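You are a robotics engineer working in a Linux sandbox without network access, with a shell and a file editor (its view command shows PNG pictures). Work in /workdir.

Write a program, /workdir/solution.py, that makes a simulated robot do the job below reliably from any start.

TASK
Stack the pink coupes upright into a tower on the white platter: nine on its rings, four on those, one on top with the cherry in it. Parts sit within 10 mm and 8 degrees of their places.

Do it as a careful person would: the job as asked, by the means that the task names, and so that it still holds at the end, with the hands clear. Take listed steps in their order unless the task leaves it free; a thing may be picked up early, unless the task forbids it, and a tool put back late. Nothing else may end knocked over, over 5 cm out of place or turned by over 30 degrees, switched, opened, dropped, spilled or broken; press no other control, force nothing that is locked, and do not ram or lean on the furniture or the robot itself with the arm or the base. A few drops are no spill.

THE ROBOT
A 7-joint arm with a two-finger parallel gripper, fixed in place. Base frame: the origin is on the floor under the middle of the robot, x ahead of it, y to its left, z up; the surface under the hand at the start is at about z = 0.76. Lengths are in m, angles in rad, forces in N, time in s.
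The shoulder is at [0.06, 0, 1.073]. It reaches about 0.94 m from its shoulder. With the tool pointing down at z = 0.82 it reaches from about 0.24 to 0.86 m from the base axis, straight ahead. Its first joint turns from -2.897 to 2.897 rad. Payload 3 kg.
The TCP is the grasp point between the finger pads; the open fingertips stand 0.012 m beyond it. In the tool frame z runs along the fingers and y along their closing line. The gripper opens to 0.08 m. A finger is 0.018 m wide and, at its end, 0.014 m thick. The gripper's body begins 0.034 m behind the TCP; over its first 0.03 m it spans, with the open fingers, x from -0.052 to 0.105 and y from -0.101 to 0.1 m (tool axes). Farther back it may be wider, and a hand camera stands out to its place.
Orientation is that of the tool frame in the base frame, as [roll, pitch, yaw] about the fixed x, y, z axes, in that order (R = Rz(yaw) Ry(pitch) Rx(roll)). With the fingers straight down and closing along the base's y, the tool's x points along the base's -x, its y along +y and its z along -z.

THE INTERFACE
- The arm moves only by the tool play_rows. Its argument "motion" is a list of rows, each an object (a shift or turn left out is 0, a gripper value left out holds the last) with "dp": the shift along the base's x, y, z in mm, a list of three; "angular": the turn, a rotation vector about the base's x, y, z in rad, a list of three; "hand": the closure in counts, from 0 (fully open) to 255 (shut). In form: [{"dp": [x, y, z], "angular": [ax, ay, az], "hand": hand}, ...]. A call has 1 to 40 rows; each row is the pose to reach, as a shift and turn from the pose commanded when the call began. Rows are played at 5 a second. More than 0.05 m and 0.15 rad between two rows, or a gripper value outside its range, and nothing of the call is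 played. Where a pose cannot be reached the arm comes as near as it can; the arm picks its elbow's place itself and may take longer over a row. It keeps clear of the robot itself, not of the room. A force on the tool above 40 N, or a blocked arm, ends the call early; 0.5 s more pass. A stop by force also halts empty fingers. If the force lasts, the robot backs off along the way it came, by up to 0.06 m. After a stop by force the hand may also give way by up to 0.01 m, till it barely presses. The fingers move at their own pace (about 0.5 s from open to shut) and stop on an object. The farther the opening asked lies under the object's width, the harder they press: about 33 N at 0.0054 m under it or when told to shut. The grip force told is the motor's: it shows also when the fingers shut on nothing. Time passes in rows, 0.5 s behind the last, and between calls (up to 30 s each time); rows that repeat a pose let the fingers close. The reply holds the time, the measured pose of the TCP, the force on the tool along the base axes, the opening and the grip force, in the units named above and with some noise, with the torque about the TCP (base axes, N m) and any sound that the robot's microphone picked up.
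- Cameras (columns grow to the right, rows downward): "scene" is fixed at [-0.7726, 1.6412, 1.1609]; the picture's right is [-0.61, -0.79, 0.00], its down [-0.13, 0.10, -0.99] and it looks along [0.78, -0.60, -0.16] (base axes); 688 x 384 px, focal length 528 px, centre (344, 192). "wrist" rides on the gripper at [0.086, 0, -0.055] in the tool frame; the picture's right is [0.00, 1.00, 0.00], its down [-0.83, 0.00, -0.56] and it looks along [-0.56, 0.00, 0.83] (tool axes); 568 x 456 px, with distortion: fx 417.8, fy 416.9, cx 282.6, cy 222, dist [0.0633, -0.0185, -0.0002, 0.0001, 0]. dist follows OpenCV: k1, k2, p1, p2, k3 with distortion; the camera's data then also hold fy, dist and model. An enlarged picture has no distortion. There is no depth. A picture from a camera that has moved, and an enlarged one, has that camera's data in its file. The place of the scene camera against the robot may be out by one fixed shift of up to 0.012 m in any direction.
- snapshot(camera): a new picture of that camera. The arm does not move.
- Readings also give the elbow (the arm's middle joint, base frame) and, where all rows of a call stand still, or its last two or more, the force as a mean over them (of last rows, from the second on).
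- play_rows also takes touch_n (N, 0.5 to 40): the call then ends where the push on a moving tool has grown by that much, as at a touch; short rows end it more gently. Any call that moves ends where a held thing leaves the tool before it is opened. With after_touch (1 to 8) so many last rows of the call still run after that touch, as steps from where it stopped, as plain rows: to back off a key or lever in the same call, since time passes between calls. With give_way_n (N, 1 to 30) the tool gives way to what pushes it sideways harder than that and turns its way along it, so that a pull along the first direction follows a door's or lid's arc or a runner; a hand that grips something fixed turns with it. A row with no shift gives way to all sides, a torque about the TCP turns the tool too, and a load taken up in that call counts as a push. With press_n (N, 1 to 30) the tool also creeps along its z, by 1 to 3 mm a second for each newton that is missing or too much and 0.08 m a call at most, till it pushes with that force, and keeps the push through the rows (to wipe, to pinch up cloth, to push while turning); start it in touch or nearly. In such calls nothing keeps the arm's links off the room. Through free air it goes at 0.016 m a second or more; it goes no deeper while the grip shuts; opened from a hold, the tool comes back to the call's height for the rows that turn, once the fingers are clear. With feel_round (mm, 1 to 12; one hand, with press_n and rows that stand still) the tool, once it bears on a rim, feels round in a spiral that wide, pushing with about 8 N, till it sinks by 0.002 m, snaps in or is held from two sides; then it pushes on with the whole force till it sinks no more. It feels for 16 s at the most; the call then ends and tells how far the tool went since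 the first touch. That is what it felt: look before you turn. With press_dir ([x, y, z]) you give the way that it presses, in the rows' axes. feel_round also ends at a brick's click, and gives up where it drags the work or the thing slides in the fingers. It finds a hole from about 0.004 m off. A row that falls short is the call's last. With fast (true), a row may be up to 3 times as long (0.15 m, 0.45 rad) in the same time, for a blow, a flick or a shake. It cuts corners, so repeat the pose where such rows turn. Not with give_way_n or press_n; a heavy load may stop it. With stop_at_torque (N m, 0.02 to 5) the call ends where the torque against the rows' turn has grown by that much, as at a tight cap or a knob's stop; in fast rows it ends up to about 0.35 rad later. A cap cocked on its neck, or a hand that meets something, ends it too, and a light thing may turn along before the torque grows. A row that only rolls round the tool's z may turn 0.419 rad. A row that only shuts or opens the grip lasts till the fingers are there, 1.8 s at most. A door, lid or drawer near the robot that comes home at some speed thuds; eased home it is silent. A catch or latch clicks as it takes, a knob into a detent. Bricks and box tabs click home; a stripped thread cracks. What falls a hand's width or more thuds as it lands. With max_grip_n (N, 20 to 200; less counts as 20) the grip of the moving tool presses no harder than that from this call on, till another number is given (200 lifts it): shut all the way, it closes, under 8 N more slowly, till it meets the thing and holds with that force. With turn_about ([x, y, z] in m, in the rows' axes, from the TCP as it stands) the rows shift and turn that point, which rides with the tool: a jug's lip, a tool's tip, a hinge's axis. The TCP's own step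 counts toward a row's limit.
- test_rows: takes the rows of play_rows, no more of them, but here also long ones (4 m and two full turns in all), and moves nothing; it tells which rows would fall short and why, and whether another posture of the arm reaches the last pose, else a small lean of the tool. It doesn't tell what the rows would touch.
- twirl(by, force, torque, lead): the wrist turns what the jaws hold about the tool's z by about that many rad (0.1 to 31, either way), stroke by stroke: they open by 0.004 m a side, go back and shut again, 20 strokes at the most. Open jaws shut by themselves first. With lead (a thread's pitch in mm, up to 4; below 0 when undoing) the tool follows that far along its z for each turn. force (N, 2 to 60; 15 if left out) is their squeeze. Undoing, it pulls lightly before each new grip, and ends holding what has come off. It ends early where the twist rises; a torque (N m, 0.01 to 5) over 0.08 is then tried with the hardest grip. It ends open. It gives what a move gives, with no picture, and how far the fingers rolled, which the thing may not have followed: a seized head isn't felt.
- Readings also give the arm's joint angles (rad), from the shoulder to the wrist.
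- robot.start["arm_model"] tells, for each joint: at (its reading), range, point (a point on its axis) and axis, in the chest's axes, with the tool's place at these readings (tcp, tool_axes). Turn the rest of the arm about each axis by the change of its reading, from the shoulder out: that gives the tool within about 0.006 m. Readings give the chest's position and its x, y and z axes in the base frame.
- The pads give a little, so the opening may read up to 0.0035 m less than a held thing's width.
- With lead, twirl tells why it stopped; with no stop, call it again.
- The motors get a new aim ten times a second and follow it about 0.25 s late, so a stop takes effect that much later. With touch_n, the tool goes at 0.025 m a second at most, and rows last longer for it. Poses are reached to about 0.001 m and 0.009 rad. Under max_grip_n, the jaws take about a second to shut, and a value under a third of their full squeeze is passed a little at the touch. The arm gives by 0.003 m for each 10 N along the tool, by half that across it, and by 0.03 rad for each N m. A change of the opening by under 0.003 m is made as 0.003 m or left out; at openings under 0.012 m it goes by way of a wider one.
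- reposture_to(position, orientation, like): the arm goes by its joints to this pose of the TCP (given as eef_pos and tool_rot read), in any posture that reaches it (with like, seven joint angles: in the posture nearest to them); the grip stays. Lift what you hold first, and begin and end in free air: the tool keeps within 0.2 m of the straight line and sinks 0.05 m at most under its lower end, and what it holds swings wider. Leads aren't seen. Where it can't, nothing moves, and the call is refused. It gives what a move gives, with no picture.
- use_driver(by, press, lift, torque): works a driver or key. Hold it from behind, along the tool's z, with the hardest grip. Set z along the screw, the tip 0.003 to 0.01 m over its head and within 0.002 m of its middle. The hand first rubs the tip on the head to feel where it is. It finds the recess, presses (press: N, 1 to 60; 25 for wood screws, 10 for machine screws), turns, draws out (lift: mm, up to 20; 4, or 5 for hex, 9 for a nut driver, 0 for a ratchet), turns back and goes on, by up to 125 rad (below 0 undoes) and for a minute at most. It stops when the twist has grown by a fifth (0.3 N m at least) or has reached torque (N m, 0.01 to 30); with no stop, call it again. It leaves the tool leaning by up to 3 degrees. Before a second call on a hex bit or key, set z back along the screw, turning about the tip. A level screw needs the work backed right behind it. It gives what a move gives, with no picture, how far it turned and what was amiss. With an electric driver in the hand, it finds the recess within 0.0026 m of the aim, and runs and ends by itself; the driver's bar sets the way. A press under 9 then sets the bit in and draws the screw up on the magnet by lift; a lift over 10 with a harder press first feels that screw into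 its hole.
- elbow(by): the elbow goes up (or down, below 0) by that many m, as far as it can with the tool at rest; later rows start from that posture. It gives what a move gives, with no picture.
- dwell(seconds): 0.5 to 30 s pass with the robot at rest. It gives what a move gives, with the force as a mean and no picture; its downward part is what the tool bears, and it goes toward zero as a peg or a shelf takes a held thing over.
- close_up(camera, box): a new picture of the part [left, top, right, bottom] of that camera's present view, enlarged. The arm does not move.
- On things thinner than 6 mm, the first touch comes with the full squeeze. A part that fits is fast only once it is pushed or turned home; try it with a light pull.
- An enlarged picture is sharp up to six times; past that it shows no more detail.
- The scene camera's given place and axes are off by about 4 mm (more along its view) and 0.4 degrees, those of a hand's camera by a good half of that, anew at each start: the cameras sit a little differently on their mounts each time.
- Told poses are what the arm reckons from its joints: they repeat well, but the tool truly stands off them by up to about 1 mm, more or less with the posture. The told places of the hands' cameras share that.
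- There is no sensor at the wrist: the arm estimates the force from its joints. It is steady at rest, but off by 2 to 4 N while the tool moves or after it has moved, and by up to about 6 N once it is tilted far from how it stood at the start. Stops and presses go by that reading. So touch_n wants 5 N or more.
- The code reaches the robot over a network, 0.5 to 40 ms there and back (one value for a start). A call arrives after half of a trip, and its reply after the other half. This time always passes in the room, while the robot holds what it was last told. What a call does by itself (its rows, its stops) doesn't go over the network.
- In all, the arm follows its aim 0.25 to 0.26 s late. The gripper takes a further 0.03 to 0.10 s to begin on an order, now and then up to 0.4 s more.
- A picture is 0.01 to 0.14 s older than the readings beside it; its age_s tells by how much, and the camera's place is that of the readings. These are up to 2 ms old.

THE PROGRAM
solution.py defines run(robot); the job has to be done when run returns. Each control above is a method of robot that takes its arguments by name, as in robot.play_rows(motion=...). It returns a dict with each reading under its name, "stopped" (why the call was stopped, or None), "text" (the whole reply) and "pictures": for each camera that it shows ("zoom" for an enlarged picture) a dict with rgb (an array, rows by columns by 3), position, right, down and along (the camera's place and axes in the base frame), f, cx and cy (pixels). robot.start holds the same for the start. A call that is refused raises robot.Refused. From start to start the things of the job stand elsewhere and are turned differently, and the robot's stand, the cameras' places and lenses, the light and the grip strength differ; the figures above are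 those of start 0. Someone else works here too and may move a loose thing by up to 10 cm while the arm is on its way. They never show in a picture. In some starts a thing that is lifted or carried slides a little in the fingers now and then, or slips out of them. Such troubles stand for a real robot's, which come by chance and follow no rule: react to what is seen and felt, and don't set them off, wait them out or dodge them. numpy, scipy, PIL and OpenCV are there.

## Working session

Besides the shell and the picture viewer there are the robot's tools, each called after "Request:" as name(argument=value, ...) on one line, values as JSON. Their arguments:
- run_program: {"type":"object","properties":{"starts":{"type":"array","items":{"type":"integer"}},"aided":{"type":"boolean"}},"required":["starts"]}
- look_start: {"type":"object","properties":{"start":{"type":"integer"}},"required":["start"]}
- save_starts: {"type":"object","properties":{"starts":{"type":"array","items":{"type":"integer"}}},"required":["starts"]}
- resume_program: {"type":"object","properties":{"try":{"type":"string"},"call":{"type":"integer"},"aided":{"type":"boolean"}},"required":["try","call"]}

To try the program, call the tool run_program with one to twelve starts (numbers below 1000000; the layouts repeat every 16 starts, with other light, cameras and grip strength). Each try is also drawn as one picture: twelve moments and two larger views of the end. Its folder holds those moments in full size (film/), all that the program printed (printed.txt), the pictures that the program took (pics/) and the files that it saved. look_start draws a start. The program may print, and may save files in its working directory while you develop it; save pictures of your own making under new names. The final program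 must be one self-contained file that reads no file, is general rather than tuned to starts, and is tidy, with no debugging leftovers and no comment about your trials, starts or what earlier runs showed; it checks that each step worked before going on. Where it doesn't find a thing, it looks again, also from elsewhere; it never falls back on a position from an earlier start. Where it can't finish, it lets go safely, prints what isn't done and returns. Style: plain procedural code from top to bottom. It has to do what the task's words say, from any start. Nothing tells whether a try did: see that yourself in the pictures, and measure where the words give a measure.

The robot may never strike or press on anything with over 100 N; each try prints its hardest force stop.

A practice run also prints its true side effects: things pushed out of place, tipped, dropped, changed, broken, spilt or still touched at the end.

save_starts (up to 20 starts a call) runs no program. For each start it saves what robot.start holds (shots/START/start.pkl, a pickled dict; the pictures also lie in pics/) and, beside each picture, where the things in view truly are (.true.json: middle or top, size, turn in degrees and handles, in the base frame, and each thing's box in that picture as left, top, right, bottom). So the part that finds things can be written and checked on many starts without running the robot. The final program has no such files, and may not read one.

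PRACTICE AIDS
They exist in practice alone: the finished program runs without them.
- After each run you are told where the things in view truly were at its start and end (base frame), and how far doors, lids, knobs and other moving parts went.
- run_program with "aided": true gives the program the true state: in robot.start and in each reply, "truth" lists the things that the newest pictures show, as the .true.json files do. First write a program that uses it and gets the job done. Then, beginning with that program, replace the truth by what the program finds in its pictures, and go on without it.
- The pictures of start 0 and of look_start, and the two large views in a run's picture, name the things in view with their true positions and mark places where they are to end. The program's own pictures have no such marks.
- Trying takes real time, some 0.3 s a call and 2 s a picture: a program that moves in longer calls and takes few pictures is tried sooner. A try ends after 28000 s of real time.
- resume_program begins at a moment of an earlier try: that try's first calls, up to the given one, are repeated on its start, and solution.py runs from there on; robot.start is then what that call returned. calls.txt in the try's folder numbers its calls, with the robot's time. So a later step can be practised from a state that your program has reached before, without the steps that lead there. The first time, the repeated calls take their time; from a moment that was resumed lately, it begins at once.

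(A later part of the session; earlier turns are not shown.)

```bash
cd /workdir && cat build.sh && wc -l src/*.py solution.py && ls
```

```text
#!/bin/bash
cd /workdir
if [ "$1" = dev ]; then cat src/main.py src/dev.py > solution.py; else grep -v '^ *log(' src/main.py > solution.py; fi
python3 -m py_compile solution.py && wc -l solution.py
    44 src/dev.py
  1130 src/main.py
   814 src/main_v1.py
  1022 src/main_v2.py
  1045 src/main_v3.py
  1058 src/main_v4.py
  1129 src/main_v5.py
   177 src/vis.py
  1202 solution.py
  7621 total
__pycache__
build.sh
exp.sh
pics
runs
shots
solution.py
src
start0
tmp
```

```bash
cd /workdir && sed -n 1,420p src/main.py
```

```text
"""Builds a 9-4-1 tower of coupes on the ringed platter and puts the cherry into the top coupe.

Everything is found with the hand camera: the platter by its gold rings, the coupes by the gold
band at their rims, the cherry by its colour. A tool pose is (place, face, lean, roll): face is the
direction in which the camera looks, lean tips the fingers that way, and roll tips them sideways.
"""
from contextlib import suppress
from itertools import product

import cv2
import numpy as np
from scipy.ndimage import map_coordinates, maximum_filter
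from scipy.optimize import least_squares, minimize
from scipy.spatial.transform import Rotation

UP = np.array([0.0, 0.0, 1.0])
SHOULDER = np.array([0.06, 0.0, 1.073])
WRIST_RANGE = (0.235, 0.692)  # comfortable distances of the wrist from the shoulder
SWING = 1.9  # how far the arm turns freely to either side

FLOOR = 0.765  # inside of the trays and of the platter
RING_RADIUS = 0.0286
RING_PITCH = 0.064
TOWER_PITCH = 0.066  # leaves 4 mm between the bowls
LAYER = 0.0845
BOWL_RADIUS = 0.031
BAND_RADIUS = 0.0300  # a coupe's place is the middle of its gold band
BAND_HEIGHT = 0.0818
RIM_OVER_BAND = 0.0025
BOWL_HEIGHT = 0.068  # of its middle
STEM_HEIGHT = 0.026
COUPE_PARTS = (((0, 0.0255), (0.003, 0.0255)),  # (height, radius) along foot, stem and bowl
               ((0.005, 0.0035), (0.05, 0.004)),
               ((0.05, 0.008), (0.055, 0.019), (0.064, 0.027), (0.079, 0.031)))
UPRIGHT = np.cos(np.radians(4))
CHERRY_RADIUS = 0.0105

GRIP_DEPTH = 0.006  # of the TCP under the band
COUPE_OPENING = 0.074
STEM_OPENING = 0.024
CHERRY_OPENING = 0.0202  # a little under its width: the pads hold it with 1 or 2 N
CHERRY_RELEASE = 0.026
CHERRY_DEPTH = 0.0075  # of its middle under the TCP
FINGERTIP = 0.012
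SLANT = np.pi / 4  # of the fingers against a coupe that is being stood up


# ---------------------------------------------------------------- geometry

def wrap(angle):
    return (angle + np.pi) % (2 * np.pi) - np.pi


def heading(angle):
    return np.array([np.cos(angle), np.sin(angle), 0.0])


def direction_of(way):
    return np.arctan2(way[1], way[0])


def azimuth(place):
    return direction_of(place[:3] - SHOULDER)


def apart(a, b):
    """Distance as seen from above."""
    return np.linalg.norm((np.asarray(a) - b)[..., :2], axis=-1)


def at_height(place, z):
    return np.array([place[0], place[1], z])


def circle(centre, radius, axis=UP, count=72):
    first = np.cross(axis, [0.0, 1.0, 0.0] if abs(axis[2]) > 0.7 else UP)
    first /= np.linalg.norm(first)
    turn = np.arange(count)[:, None] * 2 * np.pi / count
    return centre + radius * (np.cos(turn) * first + np.sin(turn) * np.cross(axis, first))


def tool_axes(face, lean, roll=0.0):
    x = -heading(face) * np.cos(lean) - UP * np.sin(lean)
    z = (heading(face) * np.sin(lean) - UP * np.cos(lean)) * np.cos(roll) + heading(face + np.pi / 2) * np.sin(roll)
    return np.column_stack([x, np.cross(z, x), z])


def reach_margin(place, face, lean, roll=0.0):
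    """How far the wrist stays inside its comfortable range at this pose."""
    fingers = tool_axes(face, lean, roll)[:, 2]
    arm = place - 0.207 * fingers - SHOULDER
    along = arm @ fingers
    stretch = np.hypot(along, np.sqrt(arm @ arm - along ** 2) - 0.088)
    return min(stretch - WRIST_RANGE[0], WRIST_RANGE[1] - stretch)


def hand_outline(opening):
    """Points on the lower outline of fingers, palm and camera, in tool axes."""
    fingers = [(x, side * (opening / 2 + out), z) for x in (-0.009, 0, 0.009) for side in (-1, 1)
               for out, z in ((0, FINGERTIP), (0.014, FINGERTIP), (0.016, -0.008), (0.026, -0.022))]
    palm = [(x, y, -0.034) for x in (-0.03, 0.03) for y in np.linspace(-0.1, 0.1, 9)]
    camera = [(x, y, -0.04) for x in (0.07, 0.105) for y in (-0.018, 0.018)]
    return np.array(fingers + palm + camera)


def clearance(place, face, lean, opening, coupes, roll=0.0):
    """Least gap between the hand and the given standing coupes."""
    if not len(coupes):
        return 1.0
    points = (place + hand_outline(opening) @ tool_axes(face, lean, roll).T)[:, None]
    coupes = np.array(coupes)
    return np.maximum(apart(points, coupes) - BOWL_RADIUS, points[..., 2] - coupes[:, 2] - RIM_OVER_BAND).min()


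# ---------------------------------------------------------------- pictures

def make_view(picture, mount):
    rgb = cv2.GaussianBlur(picture['rgb'].astype(np.float32), (0, 0), 0.7) + 12
    axes = np.column_stack([picture['right'], picture['down'], picture['along']])
    view = {'told_at': np.array(picture['position'], float),
            'told_axes': Rotation.from_matrix(axes).as_matrix(),
            'lens': np.array([[picture['f'], 0, picture['cx']],
                              [0, picture.get('fy', picture['f']), picture['cy']], [0, 0, 1]], float),
            'dist': np.array(picture.get('dist', np.zeros(5)), float),
            'green': rgb[..., 1],
            'gold': np.log(rgb[..., 1] / rgb[..., 2]),
            'red': np.log(rgb[..., 0] * rgb[..., 2] / rgb[..., 1] ** 2)}
    return mounted(view, mount)


def mounted(view, mount):
    """The view with the camera's mounting error (shift and turn in its own axes) taken out."""
    return dict(view, at=view['told_at'] + view['told_axes'] @ mount[:3],
                axes=view['told_axes'] @ Rotation.from_rotvec(mount[3:]).as_matrix())


def project(view, points):
    local = (points - view['at']) @ view['axes']
    depth = np.maximum(local[..., 2], 1e-3)
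    x, y = np.clip(local[..., 0] / depth, -1.3, 1.3), np.clip(local[..., 1] / depth, -1.3, 1.3)
    k1, k2, p1, p2, k3 = view['dist']
    r2 = x * x + y * y
    gain = 1 + r2 * (k1 + r2 * (k2 + r2 * k3))
    bent = np.stack([x * gain + 2 * p1 * x * y + p2 * (r2 + 2 * x * x),
                     y * gain + 2 * p2 * x * y + p1 * (r2 + 2 * y * y)], -1)
    return bent * np.diag(view['lens'])[:2] + view['lens'][:2, 2]


def rays(view, pixels):
    flat = cv2.undistortPoints(np.array(pixels, float).reshape(-1, 1, 2), view['lens'], view['dist'])[:, 0]
    ways = np.column_stack([flat, np.ones(len(flat))]) @ view['axes'].T
    return ways / np.linalg.norm(ways, axis=1, keepdims=True)


def on_plane(view, pixels, z):
    ways = rays(view, pixels)
    return view['at'] + ways * ((z - view['at'][2]) / np.minimum(ways[:, 2], -0.05))[:, None]


def sample(image, pixels):
    return map_coordinates(image, [pixels[..., 1], pixels[..., 0]], order=1, cval=np.nan)


def sideways(view, place):
    """How far a place lies to the right of the camera, which is along the closing line."""
    return (place - view['at']) @ view['axes'][:, 0]


def in_plain_view(view, points):
    """Which points lie in the picture, above the part that the fingers cover."""
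    rows, columns = view['gold'].shape
    pixels = project(view, points)
    return np.all((pixels > 4) & (pixels < [columns - 4, 0.75 * rows]), axis=-1)


def plan_view(view, layer, z, cell):
    """A layer of the view as seen from above on the plane at height z, with the place of each cell."""
    rows, columns = view[layer].shape
    pixels = [(u, v) for u in np.linspace(0, columns - 1, 7) for v in np.linspace(0, rows - 1, 7)]
    seen = np.clip(on_plane(view, pixels, z)[:, :2], view['at'][:2] - 0.6, view['at'][:2] + 0.6)
    xs, ys = (np.arange(low - 0.02, high + 0.02, cell) for low, high in zip(seen.min(0), seen.max(0)))
    grid = np.stack([*np.meshgrid(xs, ys), np.full((len(ys), len(xs)), z)], -1)
    pixels = project(view, grid).astype(np.float32)
    return grid, cv2.remap(view[layer], pixels[..., 0], pixels[..., 1], cv2.INTER_LINEAR, borderValue=np.nan)


def gold_circles(view, z, radius, contrast, least):
    """Middles of the level gold circles of this radius at height z, the plainest first."""
    cell, flank, count = 0.0015, 0.0045, 32
    grid, gold = plan_view(view, 'gold', z, cell)
    rows, columns = gold.shape
    pad = int((radius + flank) / cell) + 2
    gold = np.pad(gold, pad, constant_values=np.nan)
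    votes = np.zeros((rows, columns), np.float32)
    for way in circle(0, 1, count=count):
        shifts = [pad + np.round(way[:2] * r / cell).astype(int) for r in (radius - flank, radius, radius + flank)]
        inner, line, outer = (gold[dy:dy + rows, dx:dx + columns] for dx, dy in shifts)
        votes += np.fmin(np.fmax((line - np.maximum(inner, outer)) / contrast, 0), 1) / count
    best = (votes == maximum_filter(votes, 13)) & (votes > least)
    found = []
    for place in grid[best][np.argsort(-votes[best])]:
        if all(apart(place, other) > radius for other in found):
            found.append(place)
    return found


def trace(view, curve, width, search, contrast):
    """Finds the middle of a gold line beside each point of a closed curve: (pixels, normals, found)."""
    pixels = project(view, curve)
    along = np.roll(pixels, -1, 0) - np.roll(pixels, 1, 0)
    normals = along[:, ::-1] * [1, -1] / np.maximum(np.linalg.norm(along, axis=1, keepdims=True), 1e-6)
    scales = view['lens'][0, 0] / np.maximum(np.linalg.norm(curve - view['at'], axis=1), 0.03)
    found = np.zeros(len(curve), bool)
    for k, scale in enumerate(scales):
        side = int(1.4 * width * scale) + 4
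        reach = int(2 * search * scale) + 2 + side
        steps = np.arange(-reach, reach + 1) / 2
        line = sample(view['gold'], pixels[k] + steps[:, None] * normals[k])
        ridge = np.nan_to_num(line[side:-side] - np.maximum(line[:-2 * side], line[2 * side:]))
        if ridge.max() < contrast:
            continue
        top = side + np.argmax(ridge)
        for way in (-1, 1):
            slope = line[top::way][:side + 1]
            level = (slope[0] + slope[-1]) / 2
            j = np.argmax(slope < level)
            edge = steps[top] + way * (j - (level - slope[j]) / (slope[j - 1] - slope[j])) / 2
            pixels[k] += edge / 2 * normals[k]
        found[k] = np.isfinite(pixels[k]).all()
    return pixels, normals, found


def misfit(view, curve, traced):
    pixels, normals, found = traced
    return np.sum((project(view, curve) - pixels) * normals, axis=1)[found]


def fit_band(view, guess, free, axis=UP, trust=0.0):
    """Fits a coupe's band: (middle, axis, share seen). free: 2 its place, 3 also height, 5 also tilt.

    trust holds the fit near the guess in whatever way the picture leaves it open.
    """
    across = circle(0, 1, axis, 4)[:2]
    band = circle(0, BAND_RADIUS, axis)
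    pixel = np.linalg.norm(guess - view['at']) / view['lens'][0, 0]

    def pose(x):
        x = np.pad(x, (0, 5 - free)) * pixel
        return guess + x[:3], Rotation.from_rotvec(x[3:] @ across / BAND_RADIUS).as_matrix()

    def curve(x):
        middle, turn = pose(x)
        return middle + band @ turn.T

    def errors(x):
        off, scale = misfit(view, curve(x), traced), max(0.6, reach / 6 / pixel)
        return np.append(np.sign(off) * scale * np.sqrt(np.log1p((off / scale) ** 2)), trust * x)

    x = np.zeros(free)
    for reach in (0.004, 0.003, 0.002, 0.001):
        traced = trace(view, curve(x), 0.004, reach, 0.05)
        if traced[2].sum() < 12:
            return guess, axis, 0.0
        x = least_squares(errors, x, xtol=1e-3, ftol=1e-4).x
    middle, turn = pose(x)
    return middle, turn @ axis, np.sum(np.abs(misfit(view, curve(x), traced)) < max(1.0, 0.0005 / pixel)) / len(band)


def standing_coupes(view, floor):
    """Places of the coupes that stand at this level, upright or a little askew."""
    found = []
    for guess in gold_circles(view, floor + BAND_HEIGHT, BAND_RADIUS, 0.1, 0.33):
        place, _, share = fit_band(view, guess, 2)
        free_place, axis, free_share = fit_band(view, place, 5, trust=0.05)
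        if max(share, free_share - 0.1) > 0.38 and abs(free_place[2] - place[2]) < 0.015 and axis[2] > 0.93:
            found.append(place if free_share < share + 0.2 else free_place)
    return found


def pink_patches(view, z):
    """(contrast, middle) of the pink patches of a bowl's size at height z."""
    grid, red = plan_view(view, 'red', z, 0.002)
    levels = cv2.medianBlur(np.clip(80 + 200 * np.nan_to_num(red), 0, 255).astype(np.uint8), 15) / 200
    around = [np.roll(levels, shift, (0, 1)) for shift in circle(0, 24, count=16)[:, :2].round().astype(int)]
    contrast = cv2.GaussianBlur(levels - np.sort(around, axis=0)[-4], (0, 0), 3)
    best = (contrast == maximum_filter(contrast, 25)) & (contrast > 0.07) & in_plain_view(view, grid)
    return list(zip(contrast[best], grid[best]))


def pinkness(view, bowl, axis):
    """How much pinker than their surroundings the foot, stem and bowl of a coupe in this pose are."""
    labels = np.zeros(view['red'].shape, np.uint8)
    halo = int(0.012 * view['lens'][0, 0] / max(np.linalg.norm(bowl - view['at']), 0.05)) + 1
    unit = circle(0, 1, axis, 20)
    parts = [np.vstack([bowl + (height - BOWL_HEIGHT) * axis + radius * unit for height, radius in part]) for part in COUPE_PARTS]
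    outlines = [cv2.convexHull(project(view, part).round().astype(np.int32)) for part in parts]
    for k, outline in enumerate(outlines):
        cv2.polylines(labels, [outline], True, 4 + k, halo)
    for k, outline in enumerate(outlines):
        cv2.fillConvexPoly(labels, outline, 1 + k)
    drawn = labels > 0
    counts = np.bincount(labels[drawn], minlength=7)
    means = np.bincount(labels[drawn], view['red'][drawn], 7) / np.maximum(counts, 1)
    return np.where((counts[1:4] > 0) & (counts[4:] > 0), means[1:4] - means[4:], 0)


def fit_lying(views, bowl):
    """Fits a lying coupe to its outline in these views: (middle of its bowl, axis from foot to rim, pinkness)."""
    def pose(x):
        return bowl + 0.005 * x[:3], heading(0.15 * x[3]) * np.cos(0.06 * x[4]) + UP * np.sin(0.06 * x[4])

    def seen(x):
        return np.mean([pinkness(view, *pose(x)) for view in views], axis=0)

    def cost(x):
        return 0.002 * (x[2] ** 2 + x[4] ** 2) - seen(x).sum()

    starts = sorted((np.array([0, 0, 0, turn, 0.0]) for turn in range(42)), key=cost)[:4]
    fits = [minimize(cost, x, method='Nelder-Mead', options={'initial_simplex': x + np.eye(6, 5), 'xatol': 0.1, 'maxfev': 200})
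            for x in starts]
    x = min(fits, key=lambda fit: fit.fun).x
    return *pose(x), seen(x)


def ring_middles(platter):
    """platter is (x, y, z, turn)."""
    u, v = heading(platter[3]), heading(platter[3] + np.pi / 2)
    return np.array([platter[:3] + RING_PITCH * (i * u + j * v) for i in (-1, 0, 1) for j in (-1, 0, 1)])


def spot_platter(view):
    rings = np.array(gold_circles(view, FLOOR, RING_RADIUS, 0.04, 0.35)[:30])
    best, most = None, 6
    for middle in rings:
        for other in rings[np.abs(apart(rings, middle) - RING_PITCH) < 0.004]:
            platter = np.append(middle, np.arctan2(other[1] - middle[1], other[0] - middle[0]))
            count = sum(apart(rings, ring).min() < 0.006 for ring in ring_middles(platter))
            if count > most:
                best, most = platter, count
    return best


def fit_platter(views, platter, height_doubt):
    """Fits the platter and the camera's mounting error to the rings: (platter, mount, share seen).

    Each view may be off by a little more, as the arm's reckoning differs with its posture.
    """
    def pairs(x):
        rings = [circle(middle, RING_RADIUS, count=36) for middle in ring_middles(x[:4])]
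        return [(view, ring) for view in map(mounted, views, x[4:10] + x[10:].reshape(-1, 6)) for ring in rings]

    def errors(x):
        return np.concatenate([misfit(view, ring, line) for (view, ring), line in zip(pairs(x), traced)])

    doubt = np.append([1, 1, height_doubt, 1], np.repeat([0.0023, 0.004] + [0.0005, 0.0015] * len(views), 3))
    x = guess = np.append(platter, 0 * doubt[4:])
    for search in (0.005, 0.003, 0.001):
        traced = [trace(view, ring, 0.0016, search, 0.025) for view, ring in pairs(x)]
        x = least_squares(lambda x: np.append(np.arcsinh(errors(x)), (x - guess) / doubt), x, x_scale=0.001, max_nfev=8).x
    return x[:4], x[4:10], np.sum(np.abs(errors(x)) < 1.5) / (36 * len(traced))


def cherries(view, z):
    """Places of the deep red balls of a cherry's size with their middle at height z, the best first."""
    found = []
    for level in (0.4, 0.6):
        mask = cv2.morphologyEx((view['red'] > level).astype(np.uint8), cv2.MORPH_OPEN, np.ones((3, 3), np.uint8))
        for outline in cv2.findContours(mask, cv2.RETR_EXTERNAL, cv2.CHAIN_APPROX_NONE)[0]:
            guess = on_plane(view, outline[:, 0].mean(0), z)[0]
            size = CHERRY_RADIUS * view['lens'][0, 0] / np.linalg.norm(guess - view['at'])
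            if size < 5 or not 0.3 < cv2.contourArea(outline) / (np.pi * size ** 2) < 2.2:
                continue
            ways = rays(view, outline)

            def off_ball(x):
                return np.linalg.norm(np.cross(ways, at_height(x, z) - view['at']), axis=1) - x[2]

            x = least_squares(off_ball, [*guess[:2], CHERRY_RADIUS], loss='cauchy', f_scale=0.0005, x_scale=0.001).x
            roundness = np.mean(np.abs(off_ball(x)) < 0.0012)
            if roundness > 0.6 and 0.65 < x[2] / CHERRY_RADIUS < 1.25 and all(apart(x, place) > 0.01 for _, place in found):
                found.append((roundness, at_height(x, z)))
    return [place for _, place in sorted(found, key=lambda item: -item[0])]


def room_on_tray(view, cherry):
    """A function that tells how far points near the cherry lie from the edge of the tray."""
    cell = 0.001
    grid, gold = plan_view(view, 'gold', cherry[2] - 0.003, cell)
    around = np.abs(apart(grid, cherry) - 0.024) < 0.004
    tray, table = np.nanmedian(gold[around]), np.nanpercentile(gold, 3)
    edge = ((gold < (tray + table) / 2) & (apart(grid, cherry) > 0.018)).astype(np.uint8)
    edge = cv2.morphologyEx(edge, cv2.MORPH_OPEN, np.ones((7, 7), np.uint8))
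    room = cv2.distanceTransform(1 - edge, cv2.DIST_L2, 5) * cell
    return lambda points: np.nan_to_num(sample(room, (points - grid[0, 0])[:, :2] / cell))


# ---------------------------------------------------------------- moving

def tool_pose(job):
    """(place, axes) of the tool."""
    reading = job['reading']
    return np.array(reading['eef_pos']), Rotation.from_euler('xyz', reading['tool_rot']).as_matrix()


def face_at(place, face):
    """The same direction, counted within the range of the arm's last joint."""
    return azimuth(place) + wrap(face - azimuth(place) - np.pi / 4) + np.pi / 4


def tool_angles(job):
    """(face, lean, roll) of the tool."""
    place, axes = tool_pose(job)
    return np.array([face_at(place, direction_of(-axes[:, 0])), -np.arcsin(axes[2, 0]), np.arctan2(axes[2, 1], -axes[2, 2])])


def safe_height(job, place, hang):
    """Height of the TCP at which something that hangs this far under it clears coupes and tower."""
    z = job['floor'] + LAYER
    for coupe in job['placed'].values():
        z = max(z, coupe[2] + RIM_OVER_BAND - 0.6 * max(0.0, apart(place, coupe) - 0.16))
```

```bash
cd /workdir && sed -n 420,800p src/main.py
```

```text
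        z = max(z, coupe[2] + RIM_OVER_BAND - 0.6 * max(0.0, apart(place, coupe) - 0.16))
    return z + hang + 0.02


def move(job, target, face=None, lean=0.0, roll=0.0, step=0.03, hang=None, **options):
    """One smooth move, by step m a row on average. False if it fell short.

    Without face the tool keeps its angles; with hang it keeps a safe height.
    """
    start, axes = tool_pose(job)
    first = tool_angles(job)
    last = first if face is None else np.array([face_at(target, face), lean, roll])
    count = max(np.linalg.norm(target - start) / step, np.linalg.norm(last - first) / 0.09)
    if count > 37:
        return (move(job, (start + target) / 2, *(first + last) / 2, step, hang, **options)
                and move(job, target, *last, step, hang, **options))
    rows = []
    for share in (1 - np.cos(np.linspace(0, np.pi, int(count) + 3)[1:])) / 2:
        place = start + share * (target - start)
        if hang is not None:
            place[2] = max(place[2], safe_height(job, place, hang))
        turn = tool_axes(*first + share * (last - first)) @ axes.T
        rows.append({'dp': (1000 * (place - start)).tolist(), 'angular': Rotation.from_matrix(turn).as_rotvec().tolist()})
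    job['reading'] = job['robot'].play_rows(motion=rows + rows[-1:], **options)
    return not job['reading']['stopped'] and np.linalg.norm(tool_pose(job)[0] - place) < 0.005


def travel(job, target, face, lean, roll=0.0, hang=0.03):
    """Up, across at a safe height, and down to the target. False if it fell short."""
    start, _ = tool_pose(job)
    clear = safe_height(job, start, hang)
    if start[2] < clear - 0.002 and not move(job, at_height(start, clear), step=0.015):
        return False
    above = at_height(target, max(target[2], safe_height(job, target, hang)))
    if not move(job, above, face, lean, roll, step=0.025, hang=hang):
        return False
    return above[2] - target[2] < 0.002 or move(job, target, face, lean, roll, step=0.015)


def set_opening(job, opening):
    hand = int(round(np.clip(255 * (1 - opening / 0.08), 0, 255)))
    job['reading'] = job['robot'].play_rows(motion=[{'hand': hand}] * 2, max_grip_n=20)


def look(job):
    return make_view(job['robot'].snapshot(camera='wrist')['pictures']['wrist'], job['mount'])


def lookout(direction, radius=0.38):
    """A place high over the near edge of the table."""
    return SHOULDER + radius * heading(direction) + 0.09 * UP


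def straighten_arm(job, direction):
    """Goes to the lookout and, where there is a way, brings the elbow upright over the line to the hand."""
    travel(job, lookout(direction), direction, 0.0, hang=0.08)
    reading = job['reading']
    if reading['eef_pos'][2] > SHOULDER[2]:
        with suppress(job['robot'].Refused):
            job['reading'] = job['robot'].reposture_to(position=reading['eef_pos'], orientation=reading['tool_rot'],
                                                       like=[azimuth(reading['eef_pos']), -0.35, 0, 1.9, 0, 1.5, 0])


def go_to(job, place, face, lean, roll=0.0, hang=0.03):
    """Travels there, and anew from an upright posture if that fell short. False if it did not get there."""
    if travel(job, place, face, lean, roll, hang):
        return True
    if job['reading']['stopped']:
        return False
    log('SHORT', place, tool_pose(job)[0])
    straighten_arm(job, np.clip(azimuth(tool_pose(job)[0]), -1.3, 1.3))
    return not job['reading']['stopped'] and travel(job, place, face, lean, roll, hang)


def look_from(job, place, face, lean):
    if not go_to(job, place, face, lean):
        raise RuntimeError('the arm did not get to where it was sent')
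    return look(job)


def look_out(job, direction, radius=0.38):
    """A wide view of the table, as nearly in this direction from the robot as the arm allows."""
    direction = np.clip(direction, -SWING, SWING)
    go_to(job, lookout(direction, radius), direction, 0.0)
    return look(job)


# ---------------------------------------------------------------- finding things

def feel_floor(job, place):
    """The height of the surface seen at this place, by a light touch of the fingertips."""
    place = place + FINGERTIP * UP
    set_opening(job, 0.02)
    for _ in range(3):
        if go_to(job, place + 0.012 * UP, azimuth(place), 0.0):
            move(job, place - 0.01 * UP, step=0.001, touch_n=8)
            felt = tool_pose(job)[0][2]
            log('felt', (felt - place[2]) * 1000, felt - FINGERTIP)
            if job['reading']['stopped'] and abs(felt - place[2]) < 0.007:
                return felt - FINGERTIP
    raise RuntimeError('the platter was not felt where it was seen')


def find_platter(job):
    """Finds the empty platter, measures it from several sides and lays out the tower on it."""
    first = azimuth(tool_pose(job)[0])
    for to_front in (0, 0.4, 0.8, -0.4, -0.8, 0.2, 0.6, 1.2, 1.6, 2.0, 1.0, -0.2, -0.6, -1.2):
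        platter = spot_platter(look_out(job, first - to_front * np.copysign(1, first)))
        if platter is None:
            continue
        ahead = azimuth(platter)
        straighten_arm(job, ahead)
        views = [look_from(job, platter[:3] - back * heading(ahead + side) + height * UP, ahead + side, lean)
                 for side, lean, back, height in ((0, 0, 0.09, 0.25), (0.9, 0, 0.07, 0.2), (0, -0.3, 0.03, 0.2),
                                                  (-0.9, 0, 0.07, 0.2), (0, 0.15, 0.09, 0.15))]
        platter, mount, share = fit_platter(views, platter, 0.05)
        if share > 0.85 and np.linalg.norm(mount[:3]) < 0.012:
            break
    else:
        raise RuntimeError('the platter was not found')
    platter[2] = feel_floor(job, platter[:3])
    platter, mount, _ = fit_platter(views, platter, 0.0002)
    face = min(platter[3] + np.pi / 4 + np.arange(4) * np.pi / 2, key=lambda angle: abs(wrap(angle - ahead)))
    u, v = heading(face + np.pi / 4), heading(face - np.pi / 4)
    spots = []
    for layer, side in enumerate((3, 2, 1)):
        steps = np.arange(side) - (side - 1) / 2
        far_first = sorted(((i, j) for i in steps for j in steps), key=lambda ij: -sum(ij))
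        spots += [platter[:3] + TOWER_PITCH * (i * u + j * v) + (BAND_HEIGHT + layer * LAYER) * UP for i, j in far_first]
    away = max((u, v), key=lambda way: way @ heading(ahead))
    job.update(platter=platter, mount=mount, floor=platter[2], face=face, spots=spots, away=away)


def on_table(job, place):
    """Whether a place is in the strip of the table that holds trays and platter."""
    offset = at_height(place - job['platter'][:3], 0)
    return -0.36 < offset @ job['away'] < 0.14 and np.linalg.norm(offset) < 0.65


def near_platter(job, place, distance):
    return apart(place, job['platter'][:3]) < distance


def standing(job):
    return job['loose'] + list(job['placed'].values())


def behind_coupes(job, view, place):
    """Whether the line of sight through this place meets the bowl or the foot of a standing coupe."""
    slope = (view['at'] - place) / (view['at'][2] - place[2])
    return any(apart(place + (coupe[2] - depth - place[2]) * slope, coupe) < radius for coupe in standing(job)
               for depth, radius in ((0, 0.033), (0.018, 0.029), (0.032, 0.015), (BAND_HEIGHT, 0.028)))


def loose_cherries(job, view):
    return [place for place in cherries(view, job['floor'] + CHERRY_RADIUS)
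            if on_table(job, place) and not behind_coupes(job, view, place)]


def loose_bowls(job, views):
    """Where a coupe may lie on its side, the likeliest place first."""
    patches = [(contrast, place) for view in views for contrast, place in pink_patches(view, job['floor'] + 0.028)
               if on_table(job, place) and not behind_coupes(job, view, place)]
    found = []
    for _, place in sorted(patches, key=lambda patch: -sum(contrast for contrast, other in patches if apart(other, patch[1]) < 0.02)):
        if all(apart(place, other) > 0.04 for other in found):
            found.append(place)
    return found


def note_coupes(job, view):
    """Brings the list of loose standing coupes up to date with this view."""
    seen = [place for place in standing_coupes(view, job['floor'])
            if on_table(job, place) and all(apart(place, coupe) > 0.04 for coupe in job['placed'].values())]
    hidden = [place for place in job['loose'] if all(apart(place, other) > 0.04 for other in seen)
              and not (in_plain_view(view, circle(place, BAND_RADIUS)).all() and apart(place, view['at']) < 0.3)]
    job['loose'] = seen + hidden


def times_tried(job, place):
    return sum(apart(place, other) < 0.025 for other in job['tried'])


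def survey(job):
    """Looks over the table on both sides of the platter till all coupes that are left are known. Returns the views."""
    job['loose'], views = [], []
    set_opening(job, COUPE_OPENING)
    for radius, turns in ((0.36, (0.3, 0.65, -0.3, -0.65)), (0.54, (-1.0, -0.5, 0, 0.5, 1.0)), (0.28, (1.3, 0.8, 0.2, -0.2, -0.8, -1.3))):
        for turn in turns:
            views.append(look_out(job, azimuth(job['platter']) + turn, radius))
            note_coupes(job, views[-1])
        job['loose'] = [place for place in job['loose'] if times_tried(job, place) < 4]
        if len(job['loose']) + len(job['placed']) >= len(job['spots']):
            break
    return views


# ---------------------------------------------------------------- coupes

def grip_place(coupe, face, lean):
    return coupe + GRIP_DEPTH * tool_axes(face, lean)[:, 2]


def plan_grip(job, coupe, spot):
    """(fault, face, lean) of the best grip that takes this coupe to this spot; fault is 0 if nothing is tight."""
    others = [other for other in standing(job) if apart(other, coupe) > 0.02]
    plans = []
    for lean in np.radians([10, 15, 5, 20, 0, 25, 30]):
        at_spot = min(reach_margin(spot + lift * UP, job['face'], lean) for lift in (0, 0.1))
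        for turn in np.radians(np.arange(-70, 71, 5)):
            face = azimuth(coupe) + turn
            reach = min(at_spot, *(reach_margin(coupe + lift * UP, face, lean) for lift in (0, 0.1)))
            gap = clearance(grip_place(coupe, face, lean), face, lean, COUPE_OPENING, others)
            fault = max(0, -reach) + 3 * max(0, 0.005 - gap)
            plans.append((fault, 0.004 * abs(turn) + 0.03 * abs(lean - np.radians(10)) - min(gap, 0.012), face, lean))
    fault, _, face, lean = min(plans)
    return fault, face, lean


def choose_coupe(job, spot):
    """The coupe to take next: (coupe, face, lean).

    A stray on the platter comes first, then the nearest that can be gripped freely; those that gave trouble come last.
    """
    def rank(place):
        return times_tried(job, place) - 3 * near_platter(job, place, 0.15), apart(place, SHOULDER)

    plans = []
    for coupe in sorted(job['loose'], key=rank):
        fault, face, lean = plan_grip(job, coupe, spot)
        if fault == 0 or rank(coupe)[0] < 0:
            return coupe, face, lean
        plans.append((fault, coupe, face, lean))
    return min(plans, key=lambda plan: plan[0])[1:]


def holding_coupe(job):
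    return job['reading']['gripper_width'] > 0.055 and job['reading']['grasp_force'] > 5


def back_off(job, opening=COUPE_OPENING):
    """Opens the fingers and draws them out along their length."""
    set_opening(job, opening)
    job['home'] = None
    place, axes = tool_pose(job)
    move(job, place - 0.03 * axes[:, 2], step=0.008)


def set_down(job, place, face, lean, opening, roll=0.0):
    """Lowers what is held to this pose till it touches, and lets go. False, with the grip kept, if it did not get there."""
    if not go_to(job, place + 0.025 * UP, face, lean, roll, hang=0.08):
        return False
    move(job, place, face, lean, roll, step=0.002, touch_n=6)
    back_off(job, opening)
    return True


def put_back(job):
    """Frees the hand: whatever it still holds goes back to where it was taken from."""
    opening = job['home'][3]
    gone = opening != CHERRY_RELEASE and job['reading']['grasp_force'] < 5
    if gone or not set_down(job, *job['home']):
        back_off(job, opening)


def take_coupe(job, coupe, face, lean):
    """Grips the coupe if it stands still where it was seen. Returns how it lies in the hand, in tool axes, or None."""
    set_opening(job, COUPE_OPENING)
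    view = look_from(job, coupe + 0.045 * UP, face, lean)
    found, axis, share = fit_band(view, coupe, 5, trust=0.05)
    if axis[2] > UPRIGHT:
        found, axis, share = fit_band(view, coupe, 3)
    elif any(0.02 < apart(other, coupe) < 0.11 for other in job['loose']):
        return None  # one that stands askew needs room, so its neighbours go first
    if share < 0.5 or apart(found, coupe) > 0.005 or abs(found[2] - coupe[2]) > 0.008:
        return None
    if move(job, grip_place(found, face, lean), face, lean, step=0.004, touch_n=7):
        between, seen_axis, share = fit_band(look(job), found, 5, axis, trust=0.3)
        if share > 0.28 and np.linalg.norm(between - found) < 0.004:
            set_opening(job, 0)
            place, axes = tool_pose(job)
            if holding_coupe(job):
                job['home'] = (place, face, lean, COUPE_OPENING)
                return {'middle': (found - place) @ axes, 'axis': axis @ axes, 'seen_axis': seen_axis @ axes}
    back_off(job)
    return None


def check_held(job, held):
    """Measures the held coupe anew: (how it lies now, view). The first is None if it has slid in the fingers."""
    place, axes = tool_pose(job)
    view = look(job)
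    middle, seen_axis, share = fit_band(view, place + axes @ held['middle'], 5, axes @ held['axis'], trust=0.3)
    shift, turn = (middle - place) @ axes - held['middle'], seen_axis @ axes - held['seen_axis']
    log('held', shift * 1000, np.degrees(turn), share)
    if share < 0.28 or np.hypot(shift[0], shift[2]) > 0.003 or np.linalg.norm(turn) > 0.06:
        return None, view
    job['midline'].append(sideways(view, middle))
    return {'middle': held['middle'] + shift, 'axis': held['axis'] + turn}, view


def pose_for(held, spot, face):
    """(place, face, lean) of the tool that puts the held coupe upright on the spot."""
    axis = held['axis']
    lean = np.arctan2(-axis[0], -axis[2])
    axes = tool_axes(face, lean)
    tilt = at_height(axes @ axis, 0)
    return spot - axes @ held['middle'] + 0.03 * tilt, face, lean


def support_in_place(job, view, spot):
    """Whether the rings or rims that the coupe is to stand on are seen where they are expected."""
    if spot[2] < job['floor'] + LAYER:
        lines = [(circle(middle, RING_RADIUS), 0.0016) for middle in ring_middles(job['platter'])]
    else:
        lines = [(circle(coupe, BAND_RADIUS), 0.004) for coupe in job['placed'].values() if abs(spot[2] - LAYER - coupe[2]) < 0.01]
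    matches = [np.sum(np.abs(misfit(view, curve, trace(view, curve, width, 0.003, 0.04))) < 3) for curve, width in lines]
    return max(matches) >= 22


def place_coupe(job, held, spot):
    """Carries the held coupe to the spot and stands it there. False if that did not come about."""
    place, face, lean = pose_for(held, spot, job['face'])
    high = safe_height(job, place, 0.08)
    if not go_to(job, at_height(place, high) - 0.03 * heading(face), face, lean, hang=0.08):
        return False
    now, view = check_held(job, held)
    if now is None or not support_in_place(job, view, spot):
        return False
    place, face, lean = pose_for(now, spot, face)
    if not (move(job, at_height(place, high), face, lean) and move(job, place + 0.032 * UP, face, lean, step=0.006, touch_n=7)):
        return False
    now, _ = check_held(job, held)
    if now is None:
        return False
    place, face, lean = pose_for(now, spot, face)
    if not move(job, place + 0.008 * UP, face, lean, step=0.003, touch_n=7):
        return False
    move(job, place, face, lean, step=0.001, touch_n=6)
    if not holding_coupe(job) or tool_pose(job)[0][2] - place[2] > 0.0025:
        return False
    back_off(job)
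    return True


def look_at_coupe(job, coupe, face, lean):
    return look_from(job, coupe + 0.1 * UP - 0.03 * heading(face), face, lean)


def carry_coupe(job, coupe, face, lean, spot):
    """Takes a standing coupe to the spot. False if it was not taken, slipped out or had to be set down again."""
    held = take_coupe(job, coupe, face, lean)
    if held is None:
        return False
    job['loose'] = [other for other in job['loose'] if other is not coupe]
    if not near_platter(job, coupe, 0.15):
        job['vacated'].append(coupe)
    place, axes = tool_pose(job)
    axis = axes @ held['axis']
    if axis[2] < UPRIGHT:
        # Its foot rests on an edge, from which it leans away: it is first stood clear of that.
        log('ASKEW', axis)
        if not set_down(job, place + 0.02 * heading(direction_of(axis)), face, lean, COUPE_OPENING):
            put_back(job)
        return False
    if place_coupe(job, held, spot):
        return True
    slipped = not holding_coupe(job)
    log('LOST' if slipped else 'PUT BACK')
    if near_platter(job, tool_pose(job)[0], 0.22):
        job['mishap'] = at_height(tool_pose(job)[0], job['floor'] + BOWL_RADIUS)
    put_back(job)
    if slipped:
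        print('A coupe slipped out of the fingers.')
    elif job['placed']:
        straighten_arm(job, azimuth(job['platter']))
    else:
        find_platter(job)
    return False
```

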